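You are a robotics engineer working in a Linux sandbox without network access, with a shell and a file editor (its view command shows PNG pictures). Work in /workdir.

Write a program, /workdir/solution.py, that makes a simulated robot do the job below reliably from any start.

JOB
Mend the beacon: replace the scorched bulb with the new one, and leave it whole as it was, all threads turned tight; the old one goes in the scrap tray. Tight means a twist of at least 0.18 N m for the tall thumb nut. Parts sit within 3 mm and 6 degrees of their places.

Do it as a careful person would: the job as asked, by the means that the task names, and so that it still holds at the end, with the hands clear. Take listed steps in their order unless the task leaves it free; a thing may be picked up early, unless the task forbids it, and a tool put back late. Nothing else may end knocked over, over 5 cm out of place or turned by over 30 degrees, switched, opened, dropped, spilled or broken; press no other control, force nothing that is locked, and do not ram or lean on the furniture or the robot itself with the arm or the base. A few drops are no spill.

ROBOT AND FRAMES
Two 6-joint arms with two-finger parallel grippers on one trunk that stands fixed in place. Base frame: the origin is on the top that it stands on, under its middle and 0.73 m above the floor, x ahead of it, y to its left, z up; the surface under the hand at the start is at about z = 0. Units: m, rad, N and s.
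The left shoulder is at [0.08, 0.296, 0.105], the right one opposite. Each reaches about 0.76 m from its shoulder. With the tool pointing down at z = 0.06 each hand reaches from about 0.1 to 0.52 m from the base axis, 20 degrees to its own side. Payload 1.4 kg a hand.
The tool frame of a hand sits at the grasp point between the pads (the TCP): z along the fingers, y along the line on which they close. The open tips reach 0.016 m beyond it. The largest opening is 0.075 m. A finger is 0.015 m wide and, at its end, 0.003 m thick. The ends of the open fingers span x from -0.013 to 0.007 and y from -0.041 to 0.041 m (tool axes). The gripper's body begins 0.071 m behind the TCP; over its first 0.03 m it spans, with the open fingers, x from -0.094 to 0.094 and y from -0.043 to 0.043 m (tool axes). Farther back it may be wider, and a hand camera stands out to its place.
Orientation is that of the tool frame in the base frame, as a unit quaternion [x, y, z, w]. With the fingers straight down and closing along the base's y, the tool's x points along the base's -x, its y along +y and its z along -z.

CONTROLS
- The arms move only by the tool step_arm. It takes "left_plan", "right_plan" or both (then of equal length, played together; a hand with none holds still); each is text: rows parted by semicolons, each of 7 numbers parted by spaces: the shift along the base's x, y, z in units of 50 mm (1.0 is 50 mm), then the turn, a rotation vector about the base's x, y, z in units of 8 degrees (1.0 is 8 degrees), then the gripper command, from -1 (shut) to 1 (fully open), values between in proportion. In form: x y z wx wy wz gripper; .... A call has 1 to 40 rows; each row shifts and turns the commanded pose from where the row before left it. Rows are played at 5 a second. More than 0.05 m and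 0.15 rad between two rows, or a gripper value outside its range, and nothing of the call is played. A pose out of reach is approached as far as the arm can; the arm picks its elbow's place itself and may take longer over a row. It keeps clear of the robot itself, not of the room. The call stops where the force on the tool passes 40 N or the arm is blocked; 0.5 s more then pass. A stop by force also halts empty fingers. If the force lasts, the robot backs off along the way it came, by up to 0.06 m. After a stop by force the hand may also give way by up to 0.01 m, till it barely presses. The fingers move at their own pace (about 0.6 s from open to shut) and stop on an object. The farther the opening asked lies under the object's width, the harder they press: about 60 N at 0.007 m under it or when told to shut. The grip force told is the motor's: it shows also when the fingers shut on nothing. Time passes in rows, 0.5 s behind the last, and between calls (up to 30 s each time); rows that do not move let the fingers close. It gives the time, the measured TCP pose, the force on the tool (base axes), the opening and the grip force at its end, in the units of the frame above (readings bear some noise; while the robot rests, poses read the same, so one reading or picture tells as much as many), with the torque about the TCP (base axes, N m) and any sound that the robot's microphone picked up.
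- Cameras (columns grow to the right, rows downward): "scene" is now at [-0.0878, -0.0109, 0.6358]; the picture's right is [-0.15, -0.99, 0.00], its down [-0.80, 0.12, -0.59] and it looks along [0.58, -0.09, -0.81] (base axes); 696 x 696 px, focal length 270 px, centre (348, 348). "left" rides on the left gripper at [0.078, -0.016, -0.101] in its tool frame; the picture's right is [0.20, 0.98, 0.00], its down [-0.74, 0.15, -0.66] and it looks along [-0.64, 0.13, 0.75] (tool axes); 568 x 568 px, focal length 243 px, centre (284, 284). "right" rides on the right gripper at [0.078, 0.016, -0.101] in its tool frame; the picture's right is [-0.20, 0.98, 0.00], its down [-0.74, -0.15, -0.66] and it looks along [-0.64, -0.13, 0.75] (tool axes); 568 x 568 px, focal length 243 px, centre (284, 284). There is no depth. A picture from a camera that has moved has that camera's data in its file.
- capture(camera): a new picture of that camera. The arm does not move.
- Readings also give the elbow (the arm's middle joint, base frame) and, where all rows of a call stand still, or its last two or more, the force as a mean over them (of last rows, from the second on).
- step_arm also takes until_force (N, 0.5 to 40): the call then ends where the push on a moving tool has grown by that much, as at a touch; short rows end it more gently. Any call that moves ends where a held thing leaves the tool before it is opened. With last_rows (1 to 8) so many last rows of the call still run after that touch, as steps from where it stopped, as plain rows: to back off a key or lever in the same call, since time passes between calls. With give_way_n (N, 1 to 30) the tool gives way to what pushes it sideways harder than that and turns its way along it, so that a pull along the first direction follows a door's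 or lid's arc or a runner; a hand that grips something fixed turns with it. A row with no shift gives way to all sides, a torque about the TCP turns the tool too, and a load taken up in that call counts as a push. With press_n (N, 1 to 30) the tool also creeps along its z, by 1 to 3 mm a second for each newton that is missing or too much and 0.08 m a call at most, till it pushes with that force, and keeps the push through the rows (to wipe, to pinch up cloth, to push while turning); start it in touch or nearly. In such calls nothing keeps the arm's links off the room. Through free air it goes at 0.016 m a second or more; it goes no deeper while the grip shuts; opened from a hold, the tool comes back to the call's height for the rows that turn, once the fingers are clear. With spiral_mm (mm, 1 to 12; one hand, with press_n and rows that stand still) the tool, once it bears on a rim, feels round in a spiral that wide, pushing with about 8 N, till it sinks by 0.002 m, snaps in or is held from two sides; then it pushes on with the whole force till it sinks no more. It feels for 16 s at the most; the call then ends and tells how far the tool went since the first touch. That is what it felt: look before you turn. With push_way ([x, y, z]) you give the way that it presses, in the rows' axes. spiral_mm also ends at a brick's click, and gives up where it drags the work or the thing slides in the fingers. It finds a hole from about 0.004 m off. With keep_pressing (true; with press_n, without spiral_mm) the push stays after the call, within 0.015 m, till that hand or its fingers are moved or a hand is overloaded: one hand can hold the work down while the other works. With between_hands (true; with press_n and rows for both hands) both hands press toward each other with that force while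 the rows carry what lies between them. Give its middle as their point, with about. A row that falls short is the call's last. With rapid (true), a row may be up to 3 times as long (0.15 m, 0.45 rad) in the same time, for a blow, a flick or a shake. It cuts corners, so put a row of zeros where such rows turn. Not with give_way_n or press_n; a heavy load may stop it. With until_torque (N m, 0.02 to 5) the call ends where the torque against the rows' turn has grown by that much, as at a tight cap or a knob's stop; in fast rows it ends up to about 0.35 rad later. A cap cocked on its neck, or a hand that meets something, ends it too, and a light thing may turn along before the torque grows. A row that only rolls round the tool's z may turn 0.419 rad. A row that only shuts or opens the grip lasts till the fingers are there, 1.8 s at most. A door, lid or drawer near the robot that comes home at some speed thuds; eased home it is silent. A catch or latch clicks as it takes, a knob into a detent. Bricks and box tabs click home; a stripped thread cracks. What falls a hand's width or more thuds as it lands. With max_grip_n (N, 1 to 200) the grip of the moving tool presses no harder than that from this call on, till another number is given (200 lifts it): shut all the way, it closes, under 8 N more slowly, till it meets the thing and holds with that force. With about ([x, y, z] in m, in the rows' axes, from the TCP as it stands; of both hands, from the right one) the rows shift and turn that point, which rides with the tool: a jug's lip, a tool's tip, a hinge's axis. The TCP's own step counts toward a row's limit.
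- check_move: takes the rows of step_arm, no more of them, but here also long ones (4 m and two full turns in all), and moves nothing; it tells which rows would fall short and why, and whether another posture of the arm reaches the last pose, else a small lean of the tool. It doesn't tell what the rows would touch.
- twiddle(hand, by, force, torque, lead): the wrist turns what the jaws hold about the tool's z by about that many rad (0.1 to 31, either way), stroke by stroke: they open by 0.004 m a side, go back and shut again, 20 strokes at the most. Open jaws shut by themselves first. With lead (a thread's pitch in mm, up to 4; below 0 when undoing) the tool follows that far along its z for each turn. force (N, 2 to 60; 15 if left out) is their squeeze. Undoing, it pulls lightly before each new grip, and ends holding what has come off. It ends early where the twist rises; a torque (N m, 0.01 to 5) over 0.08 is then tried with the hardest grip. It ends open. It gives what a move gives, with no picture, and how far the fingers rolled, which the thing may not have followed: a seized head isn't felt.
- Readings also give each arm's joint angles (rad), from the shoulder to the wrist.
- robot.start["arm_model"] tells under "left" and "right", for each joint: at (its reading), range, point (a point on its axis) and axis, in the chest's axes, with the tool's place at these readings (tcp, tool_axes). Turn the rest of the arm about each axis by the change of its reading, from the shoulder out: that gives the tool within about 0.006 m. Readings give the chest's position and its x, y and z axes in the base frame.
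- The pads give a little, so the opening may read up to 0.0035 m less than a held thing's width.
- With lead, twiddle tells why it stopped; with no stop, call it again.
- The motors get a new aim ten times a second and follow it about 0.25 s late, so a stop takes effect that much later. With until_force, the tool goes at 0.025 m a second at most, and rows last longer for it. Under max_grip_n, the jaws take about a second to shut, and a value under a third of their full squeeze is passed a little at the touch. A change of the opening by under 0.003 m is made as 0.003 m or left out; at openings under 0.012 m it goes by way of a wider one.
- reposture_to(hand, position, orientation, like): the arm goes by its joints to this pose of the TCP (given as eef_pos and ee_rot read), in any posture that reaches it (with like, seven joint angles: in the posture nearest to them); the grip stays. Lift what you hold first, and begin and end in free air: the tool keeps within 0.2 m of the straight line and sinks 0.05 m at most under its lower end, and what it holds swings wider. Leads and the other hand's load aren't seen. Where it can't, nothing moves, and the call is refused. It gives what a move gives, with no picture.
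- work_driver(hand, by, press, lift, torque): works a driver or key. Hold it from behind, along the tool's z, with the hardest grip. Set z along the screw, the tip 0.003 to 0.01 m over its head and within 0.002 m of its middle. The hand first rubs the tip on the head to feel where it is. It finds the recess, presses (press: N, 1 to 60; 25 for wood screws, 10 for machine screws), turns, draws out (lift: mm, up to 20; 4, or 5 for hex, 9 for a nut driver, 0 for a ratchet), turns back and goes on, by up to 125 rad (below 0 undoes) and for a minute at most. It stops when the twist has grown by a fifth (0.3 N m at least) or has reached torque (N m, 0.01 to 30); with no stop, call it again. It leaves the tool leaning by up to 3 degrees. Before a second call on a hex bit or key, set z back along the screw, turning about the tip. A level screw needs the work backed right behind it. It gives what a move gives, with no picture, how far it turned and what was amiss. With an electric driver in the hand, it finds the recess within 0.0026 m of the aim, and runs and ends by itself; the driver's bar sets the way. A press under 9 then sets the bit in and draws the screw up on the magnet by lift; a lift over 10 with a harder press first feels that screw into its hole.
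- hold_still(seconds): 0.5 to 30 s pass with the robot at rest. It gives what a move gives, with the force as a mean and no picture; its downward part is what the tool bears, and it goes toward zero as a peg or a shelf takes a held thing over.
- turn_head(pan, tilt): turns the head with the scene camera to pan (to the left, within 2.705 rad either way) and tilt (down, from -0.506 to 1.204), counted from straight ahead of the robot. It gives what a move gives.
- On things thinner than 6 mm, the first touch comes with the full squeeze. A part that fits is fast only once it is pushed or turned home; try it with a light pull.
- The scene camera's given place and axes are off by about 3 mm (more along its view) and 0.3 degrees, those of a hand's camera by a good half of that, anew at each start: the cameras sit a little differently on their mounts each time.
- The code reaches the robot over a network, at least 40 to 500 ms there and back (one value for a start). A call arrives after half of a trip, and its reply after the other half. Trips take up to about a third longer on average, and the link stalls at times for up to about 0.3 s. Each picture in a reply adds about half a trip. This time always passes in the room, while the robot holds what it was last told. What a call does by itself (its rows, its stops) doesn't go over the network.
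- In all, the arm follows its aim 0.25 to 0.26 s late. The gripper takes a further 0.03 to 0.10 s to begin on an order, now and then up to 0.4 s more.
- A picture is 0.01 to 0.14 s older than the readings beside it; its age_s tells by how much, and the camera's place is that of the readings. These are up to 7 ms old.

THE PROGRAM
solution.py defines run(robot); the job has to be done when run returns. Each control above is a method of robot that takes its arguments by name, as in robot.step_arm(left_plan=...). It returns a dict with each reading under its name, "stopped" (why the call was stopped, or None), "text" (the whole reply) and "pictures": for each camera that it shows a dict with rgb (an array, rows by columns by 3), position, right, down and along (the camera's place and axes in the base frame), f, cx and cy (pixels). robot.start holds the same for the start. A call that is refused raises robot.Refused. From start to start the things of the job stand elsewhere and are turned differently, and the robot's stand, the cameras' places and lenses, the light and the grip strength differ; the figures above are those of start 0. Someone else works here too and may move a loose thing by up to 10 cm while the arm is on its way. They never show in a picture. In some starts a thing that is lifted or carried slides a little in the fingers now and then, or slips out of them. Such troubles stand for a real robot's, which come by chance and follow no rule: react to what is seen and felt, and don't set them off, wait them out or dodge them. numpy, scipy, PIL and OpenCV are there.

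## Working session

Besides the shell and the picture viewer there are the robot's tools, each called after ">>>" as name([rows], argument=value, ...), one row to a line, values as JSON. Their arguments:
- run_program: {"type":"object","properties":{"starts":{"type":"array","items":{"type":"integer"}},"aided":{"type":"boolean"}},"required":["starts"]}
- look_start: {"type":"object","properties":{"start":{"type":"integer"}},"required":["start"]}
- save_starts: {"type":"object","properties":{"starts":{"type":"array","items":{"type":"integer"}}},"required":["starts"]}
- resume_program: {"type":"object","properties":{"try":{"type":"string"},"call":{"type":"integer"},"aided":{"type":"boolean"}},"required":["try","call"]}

Start 0 reads:
t: 0.0
left_eef_pos: [0.3869, 0.2208, 0.1269]
left_ee_rot: [0.0, 1.0, -0.001, -0.009]
left_contact_force: [0.4, 0.3, -0.1]
left_ft_torque: [-0.02, -0.01, 0.01]
left_gripper_width: 0.075
left_gripper_force: 0.0
left_joint angles: [0.208, 0.436, 0.0, 1.285, 1.435, 1.566, 0.208]
left_elbow: [0.1889, 0.2731, 0.344]
right_eef_pos: [0.3937, -0.2969, 0.123]
right_ee_rot: [-0.008, 1.0, 0.001, -0.017]
right_contact_force: [0.1, 0.3, -0.4]
right_ft_torque: [0.0, 0.03, -0.03]
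right_gripper_width: 0.075
right_gripper_force: 0.1
right_joint angles: [0.009, 0.449, 0.0, 1.286, 1.44, 1.567, -0.007]
right_elbow: [0.1951, -0.2991, 0.3431]
chest position: [-0.0001, 0.0, 0.105]
chest axes: [[1.0, 0.0, 0.0], [0.0, 1.0, 0.0], [0.0, 0.0, 1.0]]
head pan, tilt: [-0.15, 0.944]
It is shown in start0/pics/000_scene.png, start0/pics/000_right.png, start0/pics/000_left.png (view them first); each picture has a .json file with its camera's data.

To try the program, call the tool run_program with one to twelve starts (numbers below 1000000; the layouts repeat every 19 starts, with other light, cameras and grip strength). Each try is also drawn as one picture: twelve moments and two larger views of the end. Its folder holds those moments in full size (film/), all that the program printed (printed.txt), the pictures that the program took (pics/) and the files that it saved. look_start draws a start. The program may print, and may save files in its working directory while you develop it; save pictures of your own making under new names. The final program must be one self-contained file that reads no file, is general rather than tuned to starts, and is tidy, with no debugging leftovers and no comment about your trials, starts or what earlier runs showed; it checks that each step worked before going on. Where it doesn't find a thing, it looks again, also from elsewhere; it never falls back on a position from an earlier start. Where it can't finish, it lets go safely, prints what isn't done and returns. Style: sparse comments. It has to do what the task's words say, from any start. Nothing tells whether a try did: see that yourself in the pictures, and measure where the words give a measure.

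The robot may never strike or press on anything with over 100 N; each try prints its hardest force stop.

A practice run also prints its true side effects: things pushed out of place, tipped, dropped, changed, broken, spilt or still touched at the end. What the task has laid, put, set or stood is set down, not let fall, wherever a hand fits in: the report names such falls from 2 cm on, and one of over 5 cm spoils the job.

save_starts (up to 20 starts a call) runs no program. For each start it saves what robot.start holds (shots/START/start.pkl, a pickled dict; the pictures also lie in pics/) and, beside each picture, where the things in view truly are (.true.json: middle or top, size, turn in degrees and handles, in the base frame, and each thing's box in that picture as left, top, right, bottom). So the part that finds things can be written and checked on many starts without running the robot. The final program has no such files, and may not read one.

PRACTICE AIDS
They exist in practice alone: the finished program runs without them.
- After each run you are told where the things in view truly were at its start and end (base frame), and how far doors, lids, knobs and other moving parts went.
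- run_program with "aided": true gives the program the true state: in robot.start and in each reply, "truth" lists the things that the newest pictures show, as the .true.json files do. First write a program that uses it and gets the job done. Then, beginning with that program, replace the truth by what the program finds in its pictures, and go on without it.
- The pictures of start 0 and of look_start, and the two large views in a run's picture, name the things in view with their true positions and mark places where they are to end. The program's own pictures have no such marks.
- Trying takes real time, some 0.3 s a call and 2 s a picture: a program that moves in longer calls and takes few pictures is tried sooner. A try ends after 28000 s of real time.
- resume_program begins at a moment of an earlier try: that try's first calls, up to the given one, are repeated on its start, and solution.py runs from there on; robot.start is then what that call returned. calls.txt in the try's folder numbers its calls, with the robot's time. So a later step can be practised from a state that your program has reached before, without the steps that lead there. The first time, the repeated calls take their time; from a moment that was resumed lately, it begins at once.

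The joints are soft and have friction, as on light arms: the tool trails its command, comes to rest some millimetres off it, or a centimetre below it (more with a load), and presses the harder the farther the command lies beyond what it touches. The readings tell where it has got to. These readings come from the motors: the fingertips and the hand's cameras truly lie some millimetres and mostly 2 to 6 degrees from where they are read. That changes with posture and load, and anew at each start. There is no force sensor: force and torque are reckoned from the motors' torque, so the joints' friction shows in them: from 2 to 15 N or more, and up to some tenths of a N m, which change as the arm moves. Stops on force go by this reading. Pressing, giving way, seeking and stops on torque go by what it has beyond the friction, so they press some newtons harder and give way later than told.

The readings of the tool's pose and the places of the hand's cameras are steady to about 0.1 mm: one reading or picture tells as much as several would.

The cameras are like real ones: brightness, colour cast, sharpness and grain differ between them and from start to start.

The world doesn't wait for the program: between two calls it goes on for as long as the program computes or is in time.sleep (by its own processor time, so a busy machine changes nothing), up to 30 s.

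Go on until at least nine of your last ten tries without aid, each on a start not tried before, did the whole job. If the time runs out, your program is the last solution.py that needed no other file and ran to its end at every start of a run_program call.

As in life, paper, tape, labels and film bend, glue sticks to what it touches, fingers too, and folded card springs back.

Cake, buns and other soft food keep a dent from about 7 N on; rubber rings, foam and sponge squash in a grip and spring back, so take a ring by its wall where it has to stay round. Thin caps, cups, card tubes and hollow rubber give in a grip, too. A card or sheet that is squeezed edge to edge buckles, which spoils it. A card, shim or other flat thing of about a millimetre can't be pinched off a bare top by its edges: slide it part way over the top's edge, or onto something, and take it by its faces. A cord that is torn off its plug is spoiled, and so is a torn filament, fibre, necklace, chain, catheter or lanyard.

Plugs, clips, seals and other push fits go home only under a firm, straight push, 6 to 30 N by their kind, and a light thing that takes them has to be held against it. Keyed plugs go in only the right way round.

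```bash
cd /workdir; ls -laR . | head -50; cat start0/pics/*.json; nproc; free -g; python -V
```

```text
.:
total 16
drwxr-xr-x  4 agent agent 4096 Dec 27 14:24 .
drwxr-xr-x 22 root  root  4096 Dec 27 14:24 ..
drwxr-xr-x  2 agent agent 4096 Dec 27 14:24 pics
drwxr-xr-x  3 agent agent 4096 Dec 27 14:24 start0

./pics:
total 8
drwxr-xr-x 2 agent agent 4096 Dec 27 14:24 .
drwxr-xr-x 4 agent agent 4096 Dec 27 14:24 ..

./start0:
total 12
drwxr-xr-x 3 agent agent 4096 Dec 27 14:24 .
drwxr-xr-x 4 agent agent 4096 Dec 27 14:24 ..
drwxr-xr-x 2 agent agent 4096 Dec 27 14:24 pics

./start0/pics:
total 1460
drwxr-xr-x 2 agent agent   4096 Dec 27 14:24 .
drwxr-xr-x 3 agent agent   4096 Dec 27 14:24 ..
-rw-r--r-- 1 agent agent    198 Jan  1  1970 000_left.json
-rw-r--r-- 1 agent agent 424707 Jan  1  1970 000_left.png
-rw-r--r-- 1 agent agent    194 Jan  1  1970 000_right.json
-rw-r--r-- 1 agent agent 394696 Jan  1  1970 000_right.png
-rw-r--r-- 1 agent agent    200 Jan  1  1970 000_scene.json
-rw-r--r-- 1 agent agent 650322 Jan  1  1970 000_scene.png
{"position": [0.3109, 0.2053, 0.2292], "right": [-0.2021, 0.9794, 0.0007], "down": [0.7494, 0.1542, 0.6439], "along": [0.6306, 0.1306, -0.7651], "f": 242.6, "cx": 284.0, "cy": 284.0, "age_s": 0.108}{"position": [0.32, -0.282, 0.2273], "right": [0.1891, 0.982, -0.0033], "down": [0.763, -0.1447, 0.63], "along": [0.6182, -0.1216, -0.7765], "f": 242.6, "cx": 284.0, "cy": 284.0, "age_s": 0.118}{"position": [-0.0878, -0.0109, 0.6358], "right": [-0.1492, -0.9888, 0.0], "down": [-0.801, 0.1209, -0.5863], "along": [0.5797, -0.0875, -0.8101], "f": 269.9, "cx": 348.0, "cy": 348.0, "age_s": 0.122}2
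               total        used        free      shared  buff/cache   available
Mem:               3           0           3           0           0           3
Swap:              0           0           0
Python 3.13.15
```

View /workdir/start0/pics/000_scene.png

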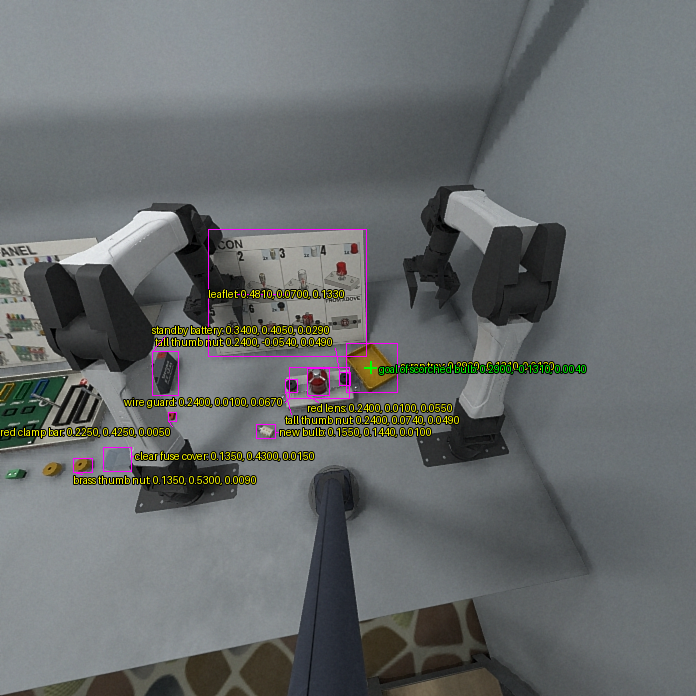

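View /workdir/start0/pics/000_right.png

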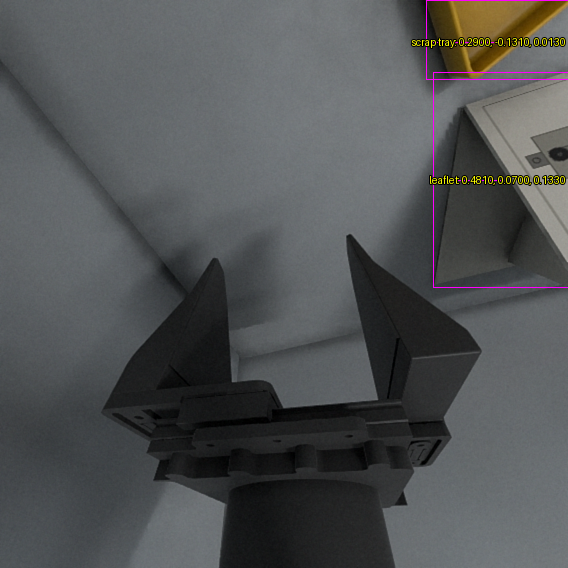

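View /workdir/start0/pics/000_left.png

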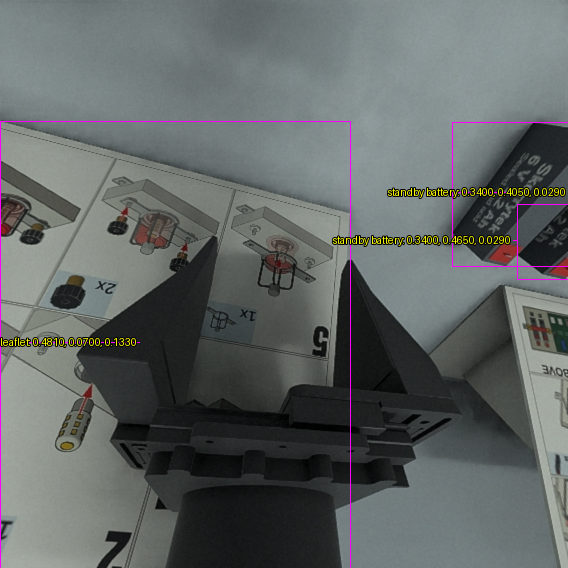

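>>> save_starts(starts=[0,1,2,3,4,5,6,7,8,9,10,11,12,13,14,15,16,17,18])

```text
shots/0: start.pkl, pics/000_scene.true.json, pics/000_right.true.json, pics/000_left.true.json
shots/1: start.pkl, pics/000_scene.true.json, pics/000_right.true.json, pics/000_left.true.json
shots/2: start.pkl, pics/000_scene.true.json, pics/000_right.true.json, pics/000_left.true.json
shots/3: start.pkl, pics/000_scene.true.json, pics/000_right.true.json, pics/000_left.true.json
shots/4: start.pkl, pics/000_scene.true.json, pics/000_right.true.json, pics/000_left.true.json
shots/5: start.pkl, pics/000_scene.true.json, pics/000_right.true.json, pics/000_left.true.json
shots/6: start.pkl, pics/000_scene.true.json, pics/000_right.true.json, pics/000_left.true.json
shots/7: start.pkl, pics/000_scene.true.json, pics/000_right.true.json, pics/000_left.true.json
shots/8: start.pkl, pics/000_scene.true.json, pics/000_right.true.json, pics/000_left.true.json
shots/9: start.pkl, pics/000_scene.true.json, pics/000_right.true.json, pics/000_left.true.json
shots/10: start.pkl, pics/000_scene.true.json, pics/000_right.true.json, pics/000_left.true.json
shots/11: start.pkl, pics/000_scene.true.json, pics/000_right.true.json, pics/000_left.true.json
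shots/12: start.pkl, pics/000_scene.true.json, pics/000_right.true.json, pics/000_left.true.json
shots/13: start.pkl, pics/000_scene.true.json, pics/000_right.true.json, pics/000_left.true.json
shots/14: start.pkl, pics/000_scene.true.json, pics/000_right.true.json, pics/000_left.true.json
shots/15: start.pkl, pics/000_scene.true.json, pics/000_right.true.json, pics/000_left.true.json
shots/16: start.pkl, pics/000_scene.true.json, pics/000_right.true.json, pics/000_left.true.json
shots/17: start.pkl, pics/000_scene.true.json, pics/000_right.true.json, pics/000_left.true.json
shots/18: start.pkl, pics/000_scene.true.json, pics/000_right.true.json, pics/000_left.true.json
```

```bash
cd /workdir; ls -R shots/0; cat shots/0/pics/000_scene.true.json; echo; python -c "
import pickle
d=pickle.load(open('shots/0/start.pkl','rb'))
for k,v in d.items():
    if k=='pictures':
        for c,p in v.items(): print(c,{a:(b if a!='rgb' else b.shape) for a,b in p.items()})
    else: print(k,repr(v))
"; pip list 2>/dev/null
```

```text
shots/0:
pics
start.pkl

shots/0/pics:
000_left.json
000_left.png
000_left.true.json
000_right.json
000_right.png
000_right.true.json
000_scene.json
000_scene.png
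000_scene.true.json
{"time_s": 0.0, "things": [{"name": "red lens", "centre": [0.24, 0.01, 0.055], "size": [0.058, 0.058, 0.054], "yaw": -90.0, "tilt": 0, "foot_top_z": [0.028, 0.082], "box": [307, 368, 329, 395]}, {"name": "wire guard", "centre": [0.24, 0.01, 0.067], "size": [0.148, 0.062, 0.071], "yaw": -90.0, "tilt": 0, "foot_top_z": [0.032, 0.103], "box": [289, 367, 349, 398]}, {"name": "new bulb", "centre": [0.155, 0.144, 0.01], "size": [0.02, 0.02, 0.04], "yaw": -122.0, "tilt": 90, "foot_top_z": [0.0, 0.02], "box": [256, 424, 275, 438]}, {"name": "tall thumb nut", "centre": [0.24, 0.074, 0.049], "size": [0.026, 0.026, 0.028], "yaw": -90.0, "tilt": 0, "foot_top_z": [0.035, 0.063], "box": [285, 379, 297, 392]}, {"name": "tall thumb nut", "centre": [0.24, -0.054, 0.049], "size": [0.026, 0.026, 0.028], "yaw": -90.0, "tilt": 0, "foot_top_z": [0.035, 0.063], "box": [339, 372, 350, 385]}, {"name": "scrap tray inside", "top": [0.29, -0.131, 0.004], "size": [0.108, 0.078], "yaw": -157.0}, {"name": "leaflet", "centre": [0.481, 0.07, 0.133], "size": [0.42, 0.193, 0.265], "yaw": -92.0, "tilt": 0, "foot_top_z": [0.0, 0.265], "box": [208, 229, 366, 356]}, {"name": "standby battery", "centre": [0.34, 0.405, 0.029], "size": [0.024, 0.097, 0.057], "yaw": -90.0, "tilt": 0, "foot_top_z": [0.0, 0.057], "box": [152, 351, 178, 395]}, {"name": "scrap tray", "centre": [0.29, -0.131, 0.013], "size": [0.12, 0.09, 0.026], "yaw": -157.0, "tilt": 0, "foot_top_z": [0.0, 0.026], "box": [346, 343, 397, 392]}, {"name": "standby battery", "centre": [0.34, 0.465, 0.029], "size": [0.024, 0.097, 0.057], "yaw": -90.0, "tilt": 0, "foot_top_z": [0.0, 0.057]}, {"name": "red clamp bar", "centre": [0.225, 0.425, 0.005], "size": [0.123, 0.018, 0.01], "yaw": -90.0, "tilt": 0, "foot_top_z": [0.0, 0.01], "box":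 [168, 412, 176, 421]}, {"name": "clear fuse cover", "centre": [0.135, 0.43, 0.015], "size": [0.084, 0.038, 0.031], "yaw": -90.0, "tilt": 0, "foot_top_z": [0.0, 0.031], "box": [103, 447, 131, 471]}, {"name": "brass thumb nut", "centre": [0.135, 0.53, 0.009], "size": [0.026, 0.026, 0.018], "yaw": 90.0, "tilt": 0, "foot_top_z": [0.0, 0.018], "box": [73, 458, 92, 472]}]}
stopped None
text 't: 0.0\nleft_eef_pos: [0.3869, 0.2208, 0.1269]\nleft_ee_rot: [0.0, 1.0, -0.001, -0.009]\nleft_contact_force: [0.4, 0.3, -0.1]\nleft_ft_torque: [-0.02, -0.01, 0.01]\nleft_gripper_width: 0.075\nleft_gripper_force: 0.0\nleft_joint angles: [0.208, 0.436, 0.0, 1.285, 1.435, 1.566, 0.208]\nleft_elbow: [0.1889, 0.2731, 0.344]\nright_eef_pos: [0.3937, -0.2969, 0.123]\nright_ee_rot: [-0.008, 1.0, 0.001, -0.017]\nright_contact_force: [0.1, 0.3, -0.4]\nright_ft_torque: [0.0, 0.03, -0.03]\nright_gripper_width: 0.075\nright_gripper_force: 0.1\nright_joint angles: [0.009, 0.449, 0.0, 1.286, 1.44, 1.567, -0.007]\nright_elbow: [0.1951, -0.2991, 0.3431]\nchest position: [-0.0001, 0.0, 0.105]\nchest axes: [[1.0, 0.0, 0.0], [0.0, 1.0, 0.0], [0.0, 0.0, 1.0]]\nhead pan, tilt: [-0.15, 0.944]'
t 0.0
left_eef_pos [0.3869, 0.2208, 0.1269]
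left_ee_rot [0.0, 1.0, -0.001, -0.009]
left_contact_force [0.4, 0.3, -0.1]
left_ft_torque [-0.02, -0.01, 0.01]
left_gripper_width 0.075
left_gripper_force 0.0
left_joint angles [0.208, 0.436, 0.0, 1.285, 1.435, 1.566, 0.208]
left_elbow [0.1889, 0.2731, 0.344]
right_eef_pos [0.3937, -0.2969, 0.123]
right_ee_rot [-0.008, 1.0, 0.001, -0.017]
right_contact_force [0.1, 0.3, -0.4]
right_ft_torque [0.0, 0.03, -0.03]
right_gripper_width 0.075
right_gripper_force 0.1
right_joint angles [0.009, 0.449, 0.0, 1.286, 1.44, 1.567, -0.007]
right_elbow [0.1951, -0.2991, 0.3431]
chest position [-0.0001, 0.0, 0.105]
chest axes [[1.0, 0.0, 0.0], [0.0, 1.0, 0.0], [0.0, 0.0, 1.0]]
head pan, tilt [-0.15, 0.944]
scene {'position': array([-0.0878, -0.0109,  0.6358]), 'right': array([-0.1492, -0.9888,  0.    ]), 'down': array([-0.801 ,  0.1209, -0.5863]), 'along': array([ 0.5797, -0.0875, -0.8101]), 'f': 269.9, 'cx': 348.0, 'cy': 348.0, 'age_s': 0.122, 'rgb': (696, 696, 3)}
right {'position': array([ 0.32  , -0.282 ,  0.2273]), 'right': array([ 0.1891,  0.982 , -0.0033]), 'down': array([ 0.763 , -0.1447,  0.63  ]), 'along': array([ 0.6182, -0.1216, -0.7765]), 'f': 242.6, 'cx': 284.0, 'cy': 284.0, 'age_s': 0.118, 'rgb': (568, 568, 3)}
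left {'position': array([0.3109, 0.2053, 0.2292]), 'right': array([-2.021e-01,  9.794e-01,  7.000e-04]), 'down': array([0.7494, 0.1542, 0.6439]), 'along': array([ 0.6306,  0.1306, -0.7651]), 'f': 242.6, 'cx': 284.0, 'cy': 284.0, 'age_s': 0.108, 'rgb': (568, 568, 3)}
arm_model {'left': {'at': [0.20804, 0.4372, 0.0, 1.28509, 1.43518, 1.56521, 0.20787], 'range': [[-2.58309, 3.01942], [-1.53589, 2.05949], [0.0, 0.0], [0.03491, 3.05433], [-1.53589, 1.53589], [0.03491, 3.10669], [-2.05949, 2.05949]], 'point': [[0.06, 0.3, -0.0409], [0.0796, 0.2958, 0.0], [0.0796, 0.2958, 0.0], [0.1889, 0.2728, 0.2392], [0.4348, 0.2209, 0.2616], [0.4723, 0.213, 0.1869], [0.433, 0.2211, 0.1523]], 'axis': [[0.0, 0.0, -1.0], [0.2065, 0.9785, 0.0], [0.0, 0.0, 0.0], [0.2065, 0.9785, 0.0], [0.2065, 0.9785, 0.0], [0.9783, -0.2064, -0.0158], [0.0166, 0.0022, 0.9999]], 'slides': [False, False, False, False, False, False, False], 'tcp': [0.3869, 0.2208, 0.022], 'tool_axes': [[-0.9999, 0.0, 0.0166], [0.0, 1.0, -0.0022], [-0.0166, -0.0022, -0.9999]]}, 'right': {'at': [0.00785, 0.44925, 0.0, 1.28666, 1.44059, 1.56678, -0.00698], 'range': [[-2.58309, 3.01942], [-1.53589, 2.05949], [0.0, 0.0], [0.03491, 3.05433], [-1.53589, 1.53589], [0.03491, 3.10669], [-2.05949, 2.05949]], 'point': [[0.06, -0.3, -0.0409], [0.08, -0.2998, 0.0], [0.08, -0.2998, 0.0], [0.1946, -0.2989, 0.2378], [0.4462, -0.2969, 0.2568], [0.4831, -0.2967, 0.1814], [0.4423, -0.2969, 0.1475]], 'axis': [[0.0, 0.0, 1.0], [-0.0079, 1.0, 0.0], [0.0, 0.0, 0.0], [-0.0079, 1.0, 0.0], [-0.0079, 1.0, 0.0], [-0.9994, -0.0079, 0.0349], [-0.0349, 0.0037, -0.9994]], 'slides': [False, False, False, False, False, False, False], 'tcp': [0.3938, -0.297, 0.0181], 'tool_axes': [[-0.9993, -0.0149, 0.0349], [-0.0148, 0.9999, 0.0042], [-0.0349, 0.0037, -0.9994]]}}
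```

```bash
cd /workdir; python -c "
import json,pickle,numpy as np
for s in range(19):
    d=json.load(open(f'shots/{s}/pics/000_scene.true.json'))
    p=pickle.load(open(f'shots/{s}/start.pkl','rb'))
    print('---',s,p['left_eef_pos'],p['right_eef_pos'],p['head pan, tilt'],p['pictures']['scene']['position'],p['pictures']['scene']['f'],p['pictures']['left']['f'],p['chest position'],p['pictures']['scene']['rgb'].shape)
    for t in d['things']:
        if t['name'] in ('standby battery','red clamp bar','clear fuse cover','brass thumb nut','scrap tray inside'): continue
        print('   ',t['name'],t.get('centre'),t.get('size'),t.get('yaw'),t.get('tilt'))
"
```

```text
--- 0 [0.3869, 0.2208, 0.1269] [0.3937, -0.2969, 0.123] [-0.15, 0.944] [-0.0878 -0.0109  0.6358] 269.9 242.6 [-0.0001, 0.0, 0.105] (696, 696, 3)
    red lens [0.24, 0.01, 0.055] [0.058, 0.058, 0.054] -90.0 0
    wire guard [0.24, 0.01, 0.067] [0.148, 0.062, 0.071] -90.0 0
    new bulb [0.155, 0.144, 0.01] [0.02, 0.02, 0.04] -122.0 90
    tall thumb nut [0.24, 0.074, 0.049] [0.026, 0.026, 0.028] -90.0 0
    tall thumb nut [0.24, -0.054, 0.049] [0.026, 0.026, 0.028] -90.0 0
    leaflet [0.481, 0.07, 0.133] [0.42, 0.193, 0.265] -92.0 0
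    scrap tray [0.29, -0.131, 0.013] [0.12, 0.09, 0.026] -157.0 0
--- 1 [0.3925, 0.2973, 0.1256] [0.3984, -0.2972, 0.1284] [-0.251, 1.161] [-0.1031 -0.0146  0.6214] 336.4 242.6 [-0.0001, 0.0001, 0.1049] (696, 696, 3)
    red lens [0.29, 0.01, 0.055] [0.058, 0.058, 0.054] -90.0 0
    wire guard [0.29, 0.01, 0.067] [0.148, 0.062, 0.071] -90.0 0
    new bulb [0.205, 0.045, 0.01] [0.02, 0.02, 0.04] 131.0 90
    tall thumb nut [0.29, 0.074, 0.049] [0.026, 0.026, 0.028] -90.0 0
    tall thumb nut [0.29, -0.054, 0.049] [0.026, 0.026, 0.028] -90.0 0
    scrap tray [0.266, -0.147, 0.013] [0.12, 0.09, 0.026] 168.0 0
    leaflet [0.488, 0.026, 0.133] [0.42, 0.193, 0.265] -91.0 0
    leaflet [0.579, 0.7, 0.133] [0.42, 0.193, 0.265] -90.0 0
--- 2 [0.3968, 0.2965, 0.1172] [0.397, -0.2963, 0.122] [-0.079, 0.97] [-0.0888 -0.0056  0.6338] 314.4 242.6 [0.0001, -0.0, 0.1052] (696, 696, 3)
    red lens [0.24, 0.01, 0.055] [0.058, 0.058, 0.054] -90.0 0
    wire guard [0.24, 0.01, 0.067] [0.148, 0.062, 0.071] -90.0 0
    new bulb [0.161, -0.125, 0.01] [0.02, 0.02, 0.04] -11.0 90
    tall thumb nut [0.24, 0.074, 0.049] [0.026, 0.026, 0.028] -90.0 0
    tall thumb nut [0.24, -0.054, 0.049] [0.026, 0.026, 0.028] -90.0 0
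    scrap tray [0.35, -0.19, 0.013] [0.12, 0.09, 0.026] -90.0 0
    leaflet [0.516, -0.007, 0.133] [0.42, 0.193, 0.265] -89.0 0
    leaflet [0.529, 0.7, 0.133] [0.42, 0.193, 0.265] -90.0 0
--- 3 [0.3071, 0.2972, 0.2929] [0.2948, -0.2442, 0.154] [0.494, 1.079] [-0.1031  0.0307  0.6263] 288.0 242.6 [0.0, 0.0, 0.1049] (696, 696, 3)
    red lens [0.163, 0.106, 0.055] [0.058, 0.058, 0.054] -45.0 0
    wire guard [0.163, 0.106, 0.067] [0.148, 0.062, 0.071] -45.0 0
    new bulb [0.29, 0.156, 0.01] [0.02, 0.02, 0.04] 176.0 90
    tall thumb nut [0.117, 0.151, 0.049] [0.026, 0.026, 0.028] -45.0 0
    tall thumb nut [0.208, 0.061, 0.049] [0.026, 0.026, 0.028] -45.0 0
    leaflet [0.39, 0.268, 0.133] [0.42, 0.193, 0.265] -47.0 0
    scrap tray [0.382, 0.042, 0.013] [0.12, 0.09, 0.026] -45.0 0
--- 4 [0.3071, 0.2972, 0.2917] [0.2981, -0.2437, 0.1273] [0.019, 1.093] [-0.0963  0.0013  0.6257] 358.8 242.6 [0.0001, 0.0001, 0.1049] (696, 696, 3)
    red lens [0.163, 0.106, 0.055] [0.058, 0.058, 0.054] -45.0 0
    wire guard [0.163, 0.106, 0.067] [0.148, 0.062, 0.071] -45.0 0
    new bulb [0.084, 0.043, 0.01] [0.02, 0.02, 0.04] 72.0 90
    tall thumb nut [0.117, 0.151, 0.049] [0.026, 0.026, 0.028] -45.0 0
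    tall thumb nut [0.208, 0.061, 0.049] [0.026, 0.026, 0.028] -45.0 0
    leaflet [0.351, 0.301, 0.133] [0.42, 0.193, 0.265] -45.0 0
    scrap tray [0.382, 0.042, 0.013] [0.12, 0.09, 0.026] -45.0 0
--- 5 [0.3968, 0.2962, 0.1148] [0.3984, -0.2971, 0.121] [-0.093, 1.089] [-0.0964 -0.0058  0.6259] 331.5 242.6 [0.0001, -0.0, 0.1049] (696, 696, 3)
    red lens [0.34, 0.01, 0.055] [0.058, 0.058, 0.054] -90.0 0
    wire guard [0.34, 0.01, 0.067] [0.148, 0.062, 0.071] -90.0 0
    new bulb [0.169, 0.005, 0.01] [0.02, 0.02, 0.04] 11.0 90
    tall thumb nut [0.34, 0.074, 0.049] [0.026, 0.026, 0.028] -90.0 0
    tall thumb nut [0.34, -0.054, 0.049] [0.026, 0.026, 0.028] -90.0 0
    scrap tray [0.45, -0.19, 0.013] [0.12, 0.09, 0.026] -90.0 0
    leaflet [0.626, 0.041, 0.133] [0.42, 0.193, 0.265] -91.0 0
--- 6 [0.3871, 0.2209, 0.1255] [0.3961, -0.2972, 0.1222] [-0.028, 0.833] [-0.081  -0.0022  0.6442] 272.1 242.6 [0.0, -0.0001, 0.105] (696, 696, 3)
    red lens [0.29, 0.01, 0.055] [0.058, 0.058, 0.054] -90.0 0
    wire guard [0.29, 0.01, 0.067] [0.148, 0.062, 0.071] -90.0 0
    new bulb [0.235, 0.061, 0.01] [0.02, 0.02, 0.04] 101.0 90
    tall thumb nut [0.29, 0.074, 0.049] [0.026, 0.026, 0.028] -90.0 0
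    tall thumb nut [0.29, -0.054, 0.049] [0.026, 0.026, 0.028] -90.0 0
    scrap tray [0.4, -0.19, 0.013] [0.12, 0.09, 0.026] -90.0 0
    leaflet [0.529, 0.112, 0.133] [0.42, 0.193, 0.265] -77.0 0
--- 7 [0.3012, 0.2969, 0.1467] [0.3983, -0.2968, 0.1229] [-0.106, 1.159] [-0.1013 -0.0062  0.6216] 320.6 242.6 [-0.0001, 0.0001, 0.1051] (696, 696, 3)
    red lens [0.24, -0.04, 0.055] [0.058, 0.058, 0.054] -90.0 0
    wire guard [0.24, -0.04, 0.067] [0.148, 0.062, 0.071] -90.0 0
    new bulb [0.111, -0.016, 0.01] [0.02, 0.02, 0.04] -155.0 90
    tall thumb nut [0.24, 0.024, 0.049] [0.026, 0.026, 0.028] -90.0 0
    tall thumb nut [0.24, -0.104, 0.049] [0.026, 0.026, 0.028] -90.0 0
    scrap tray [0.35, -0.24, 0.013] [0.12, 0.09, 0.026] -90.0 0
    leaflet [0.459, 0.06, 0.133] [0.42, 0.193, 0.265] -85.0 0
    leaflet [0.529, 0.65, 0.133] [0.42, 0.193, 0.265] -90.0 0
--- 8 [0.3967, 0.2966, 0.1177] [0.3955, -0.2972, 0.1229] [-0.068, 0.977] [-0.0891 -0.0048  0.6334] 285.0 242.6 [0.0, 0.0, 0.1051] (696, 696, 3)
    red lens [0.24, 0.01, 0.055] [0.058, 0.058, 0.054] -90.0 0
    wire guard [0.24, 0.01, 0.067] [0.148, 0.062, 0.071] -90.0 0
    new bulb [0.331, 0.21, 0.01] [0.02, 0.02, 0.04] -94.0 90
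    tall thumb nut [0.24, 0.074, 0.049] [0.026, 0.026, 0.028] -90.0 0
    tall thumb nut [0.24, -0.054, 0.049] [0.026, 0.026, 0.028] -90.0 0
    scrap tray [0.35, -0.19, 0.013] [0.12, 0.09, 0.026] -90.0 0
    leaflet [0.529, 0.01, 0.133] [0.42, 0.193, 0.265] -90.0 0
    leaflet [0.529, 0.7, 0.133] [0.42, 0.193, 0.265] -90.0 0
--- 9 [0.3046, 0.2968, 0.1297] [0.3971, -0.2967, 0.1222] [0.077, 1.079] [-0.0956  0.0049  0.6265] 308.7 242.6 [0.0, -0.0002, 0.1051] (696, 696, 3)
    red lens [0.24, 0.01, 0.055] [0.058, 0.058, 0.054] -90.0 0
    wire guard [0.24, 0.01, 0.067] [0.148, 0.062, 0.071] -90.0 0
    new bulb [0.134, 0.185, 0.01] [0.02, 0.02, 0.04] -110.0 90
    tall thumb nut [0.24, 0.074, 0.049] [0.026, 0.026, 0.028] -90.0 0
    tall thumb nut [0.24, -0.054, 0.049] [0.026, 0.026, 0.028] -90.0 0
    scrap tray [0.35, -0.19, 0.013] [0.12, 0.09, 0.026] -90.0 0
    leaflet [0.411, 0.138, 0.133] [0.42, 0.193, 0.265] -95.0 0
--- 10 [0.3975, 0.2966, 0.109] [0.3983, -0.297, 0.1242] [0.054, 1.114] [-0.098   0.0033  0.6243] 269.8 242.6 [-0.0001, -0.0, 0.1049] (696, 696, 3)
    red lens [0.24, 0.01, 0.055] [0.058, 0.058, 0.054] -90.0 0
    wire guard [0.24, 0.01, 0.067] [0.148, 0.062, 0.071] -90.0 0
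    new bulb [0.137, -0.07, 0.01] [0.02, 0.02, 0.04] 115.0 90
    tall thumb nut [0.24, 0.074, 0.049] [0.026, 0.026, 0.028] -90.0 0
    tall thumb nut [0.24, -0.054, 0.049] [0.026, 0.026, 0.028] -90.0 0
    scrap tray [0.35, -0.19, 0.013] [0.12, 0.09, 0.026] -90.0 0
    leaflet [0.516, -0.042, 0.133] [0.42, 0.193, 0.265] -88.0 0
    leaflet [0.529, 0.7, 0.133] [0.42, 0.193, 0.265] -90.0 0
--- 11 [0.3963, 0.2968, 0.1234] [0.396, -0.2971, 0.1278] [-0.016, 1.018] [-0.0914 -0.0011  0.6306] 305.5 242.6 [-0.0001, 0.0002, 0.1051] (696, 696, 3)
    red lens [0.34, 0.01, 0.055] [0.058, 0.058, 0.054] -90.0 0
    wire guard [0.34, 0.01, 0.067] [0.148, 0.062, 0.071] -90.0 0
    new bulb [0.092, 0.041, 0.01] [0.02, 0.02, 0.04] 46.0 90
    tall thumb nut [0.34, 0.074, 0.049] [0.026, 0.026, 0.028] -90.0 0
    tall thumb nut [0.34, -0.054, 0.049] [0.026, 0.026, 0.028] -90.0 0
    scrap tray [0.45, -0.19, 0.013] [0.12, 0.09, 0.026] -90.0 0
    leaflet [0.614, 0.03, 0.133] [0.42, 0.193, 0.265] -88.0 0
--- 12 [0.3959, 0.2968, 0.1164] [0.3962, -0.2971, 0.1221] [-0.22, 1.005] [-0.0924 -0.0151  0.6313] 314.1 242.6 [-0.0001, 0.0, 0.1051] (696, 696, 3)
    red lens [0.24, 0.01, 0.055] [0.058, 0.058, 0.054] -90.0 0
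    wire guard [0.24, 0.01, 0.067] [0.148, 0.062, 0.071] -90.0 0
    new bulb [0.115, -0.052, 0.01] [0.02, 0.02, 0.04] 66.0 90
    tall thumb nut [0.24, 0.074, 0.049] [0.026, 0.026, 0.028] -90.0 0
    tall thumb nut [0.24, -0.054, 0.049] [0.026, 0.026, 0.028] -90.0 0
    scrap tray [0.35, -0.19, 0.013] [0.12, 0.09, 0.026] -90.0 0
    leaflet [0.519, -0.009, 0.133] [0.42, 0.193, 0.265] -92.0 0
    leaflet [0.529, 0.7, 0.133] [0.42, 0.193, 0.265] -90.0 0
--- 13 [0.3963, 0.2967, 0.1169] [0.3964, -0.2975, 0.1226] [0.066, 0.831] [-0.081   0.0053  0.6445] 319.7 242.6 [0.0, -0.0001, 0.1049] (696, 696, 3)
    red lens [0.24, 0.01, 0.055] [0.058, 0.058, 0.054] -90.0 0
    wire guard [0.24, 0.01, 0.067] [0.148, 0.062, 0.071] -90.0 0
    new bulb [0.294, 0.186, 0.01] [0.02, 0.02, 0.04] 130.0 90
    tall thumb nut [0.24, 0.074, 0.049] [0.026, 0.026, 0.028] -90.0 0
    tall thumb nut [0.24, -0.054, 0.049] [0.026, 0.026, 0.028] -90.0 0
    scrap tray [0.35, -0.19, 0.013] [0.12, 0.09, 0.026] -90.0 0
    leaflet [0.521, 0.015, 0.133] [0.42, 0.193, 0.265] -91.0 0
    leaflet [0.529, 0.7, 0.133] [0.42, 0.193, 0.265] -90.0 0
--- 14 [0.3968, 0.2967, 0.1174] [0.3983, -0.2966, 0.1219] [-0.079, 1.026] [-0.0922 -0.0053  0.63  ] 324.7 242.6 [0.0001, -0.0002, 0.105] (696, 696, 3)
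    red lens [0.24, 0.01, 0.055] [0.058, 0.058, 0.054] -90.0 0
    wire guard [0.24, 0.01, 0.067] [0.148, 0.062, 0.071] -90.0 0
    new bulb [0.281, 0.209, 0.01] [0.02, 0.02, 0.04] -10.0 90
    tall thumb nut [0.24, 0.074, 0.049] [0.026, 0.026, 0.028] -90.0 0
    tall thumb nut [0.24, -0.054, 0.049] [0.026, 0.026, 0.028] -90.0 0
    scrap tray [0.35, -0.19, 0.013] [0.12, 0.09, 0.026] -90.0 0
    leaflet [0.514, -0.023, 0.133] [0.42, 0.193, 0.265] -91.0 0
    leaflet [0.529, 0.7, 0.133] [0.42, 0.193, 0.265] -90.0 0
--- 15 [0.3968, 0.2969, 0.1168] [0.3969, -0.2967, 0.1216] [-0.223, 1.182] [-0.1041 -0.0128  0.6203] 311.6 242.6 [-0.0003, 0.0001, 0.105] (696, 696, 3)
    red lens [0.29, -0.09, 0.055] [0.058, 0.058, 0.054] -90.0 0
    wire guard [0.29, -0.09, 0.067] [0.148, 0.062, 0.071] -90.0 0
    new bulb [0.091, 0.104, 0.01] [0.02, 0.02, 0.04] -23.0 90
    tall thumb nut [0.29, -0.026, 0.049] [0.026, 0.026, 0.028] -90.0 0
    tall thumb nut [0.29, -0.154, 0.049] [0.026, 0.026, 0.028] -90.0 0
    scrap tray [0.4, -0.29, 0.013] [0.12, 0.09, 0.026] -90.0 0
    leaflet [0.572, -0.076, 0.133] [0.42, 0.193, 0.265] -90.0 0
    leaflet [0.579, 0.6, 0.133] [0.42, 0.193, 0.265] -90.0 0
--- 16 [0.3979, 0.2971, 0.1167] [0.3959, -0.2964, 0.1227] [-0.084, 0.995] [-0.0903 -0.0058  0.6321] 329.8 242.6 [0.0001, -0.0001, 0.105] (696, 696, 3)
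    red lens [0.24, 0.01, 0.055] [0.058, 0.058, 0.054] -90.0 0
    wire guard [0.24, 0.01, 0.067] [0.148, 0.062, 0.071] -90.0 0
    new bulb [0.37, -0.015, 0.01] [0.02, 0.02, 0.04] 175.0 90
    tall thumb nut [0.24, 0.074, 0.049] [0.026, 0.026, 0.028] -90.0 0
    tall thumb nut [0.24, -0.054, 0.049] [0.026, 0.026, 0.028] -90.0 0
    scrap tray [0.35, -0.19, 0.013] [0.12, 0.09, 0.026] -90.0 0
    leaflet [0.522, 0.046, 0.133] [0.42, 0.193, 0.265] -89.0 0
    leaflet [0.529, 0.7, 0.133] [0.42, 0.193, 0.265] -90.0 0
--- 17 [0.3973, 0.2966, 0.1164] [0.3964, -0.297, 0.1216] [-0.026, 0.829] [-0.0807 -0.0021  0.6446] 360.5 242.6 [-0.0, 0.0001, 0.1051] (696, 696, 3)
    red lens [0.34, -0.04, 0.055] [0.058, 0.058, 0.054] -90.0 0
    wire guard [0.34, -0.04, 0.067] [0.148, 0.062, 0.071] -90.0 0
    new bulb [0.432, -0.029, 0.01] [0.02, 0.02, 0.04] 85.0 90
    tall thumb nut [0.34, 0.024, 0.049] [0.026, 0.026, 0.028] -90.0 0
    tall thumb nut [0.34, -0.104, 0.049] [0.026, 0.026, 0.028] -90.0 0
    scrap tray [0.45, -0.24, 0.013] [0.12, 0.09, 0.026] -90.0 0
    leaflet [0.617, -0.049, 0.133] [0.42, 0.193, 0.265] -91.0 0
    leaflet [0.629, 0.65, 0.133] [0.42, 0.193, 0.265] -90.0 0
--- 18 [0.3036, 0.2963, 0.1463] [0.3944, -0.2964, 0.1231] [0.136, 0.869] [-0.0835  0.0105  0.6414] 272.6 242.6 [0.0, 0.0, 0.1049] (696, 696, 3)
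    red lens [0.24, 0.01, 0.055] [0.058, 0.058, 0.054] -90.0 0
    wire guard [0.24, 0.01, 0.067] [0.148, 0.062, 0.071] -90.0 0
    new bulb [0.168, 0.071, 0.01] [0.02, 0.02, 0.04] 33.0 90
    tall thumb nut [0.24, 0.074, 0.049] [0.026, 0.026, 0.028] -90.0 0
    tall thumb nut [0.24, -0.054, 0.049] [0.026, 0.026, 0.028] -90.0 0
    scrap tray [0.35, -0.19, 0.013] [0.12, 0.09, 0.026] -90.0 0
    leaflet [0.429, 0.119, 0.133] [0.42, 0.193, 0.265] -89.0 0
```

```bash
cd /workdir; mkdir -p v; python -c "
from PIL import Image
ims=[Image.open(f'shots/{s}/pics/000_scene.png') for s in range(19)]
for k in range(0,19,6):
    W=Image.new('RGB',(696*3,500*2))
    for i,im in enumerate(ims[k:k+6]):
        W.paste(im.crop((0,100,696,600)),((i%3)*696,(i//3)*500))
    W.save(f'v/sc{k}.png')
ims[0].crop((190,210,420,450)).resize((1380,1440),Image.LANCZOS).save('v/z0.png')
"
```

```text
(no output)
```

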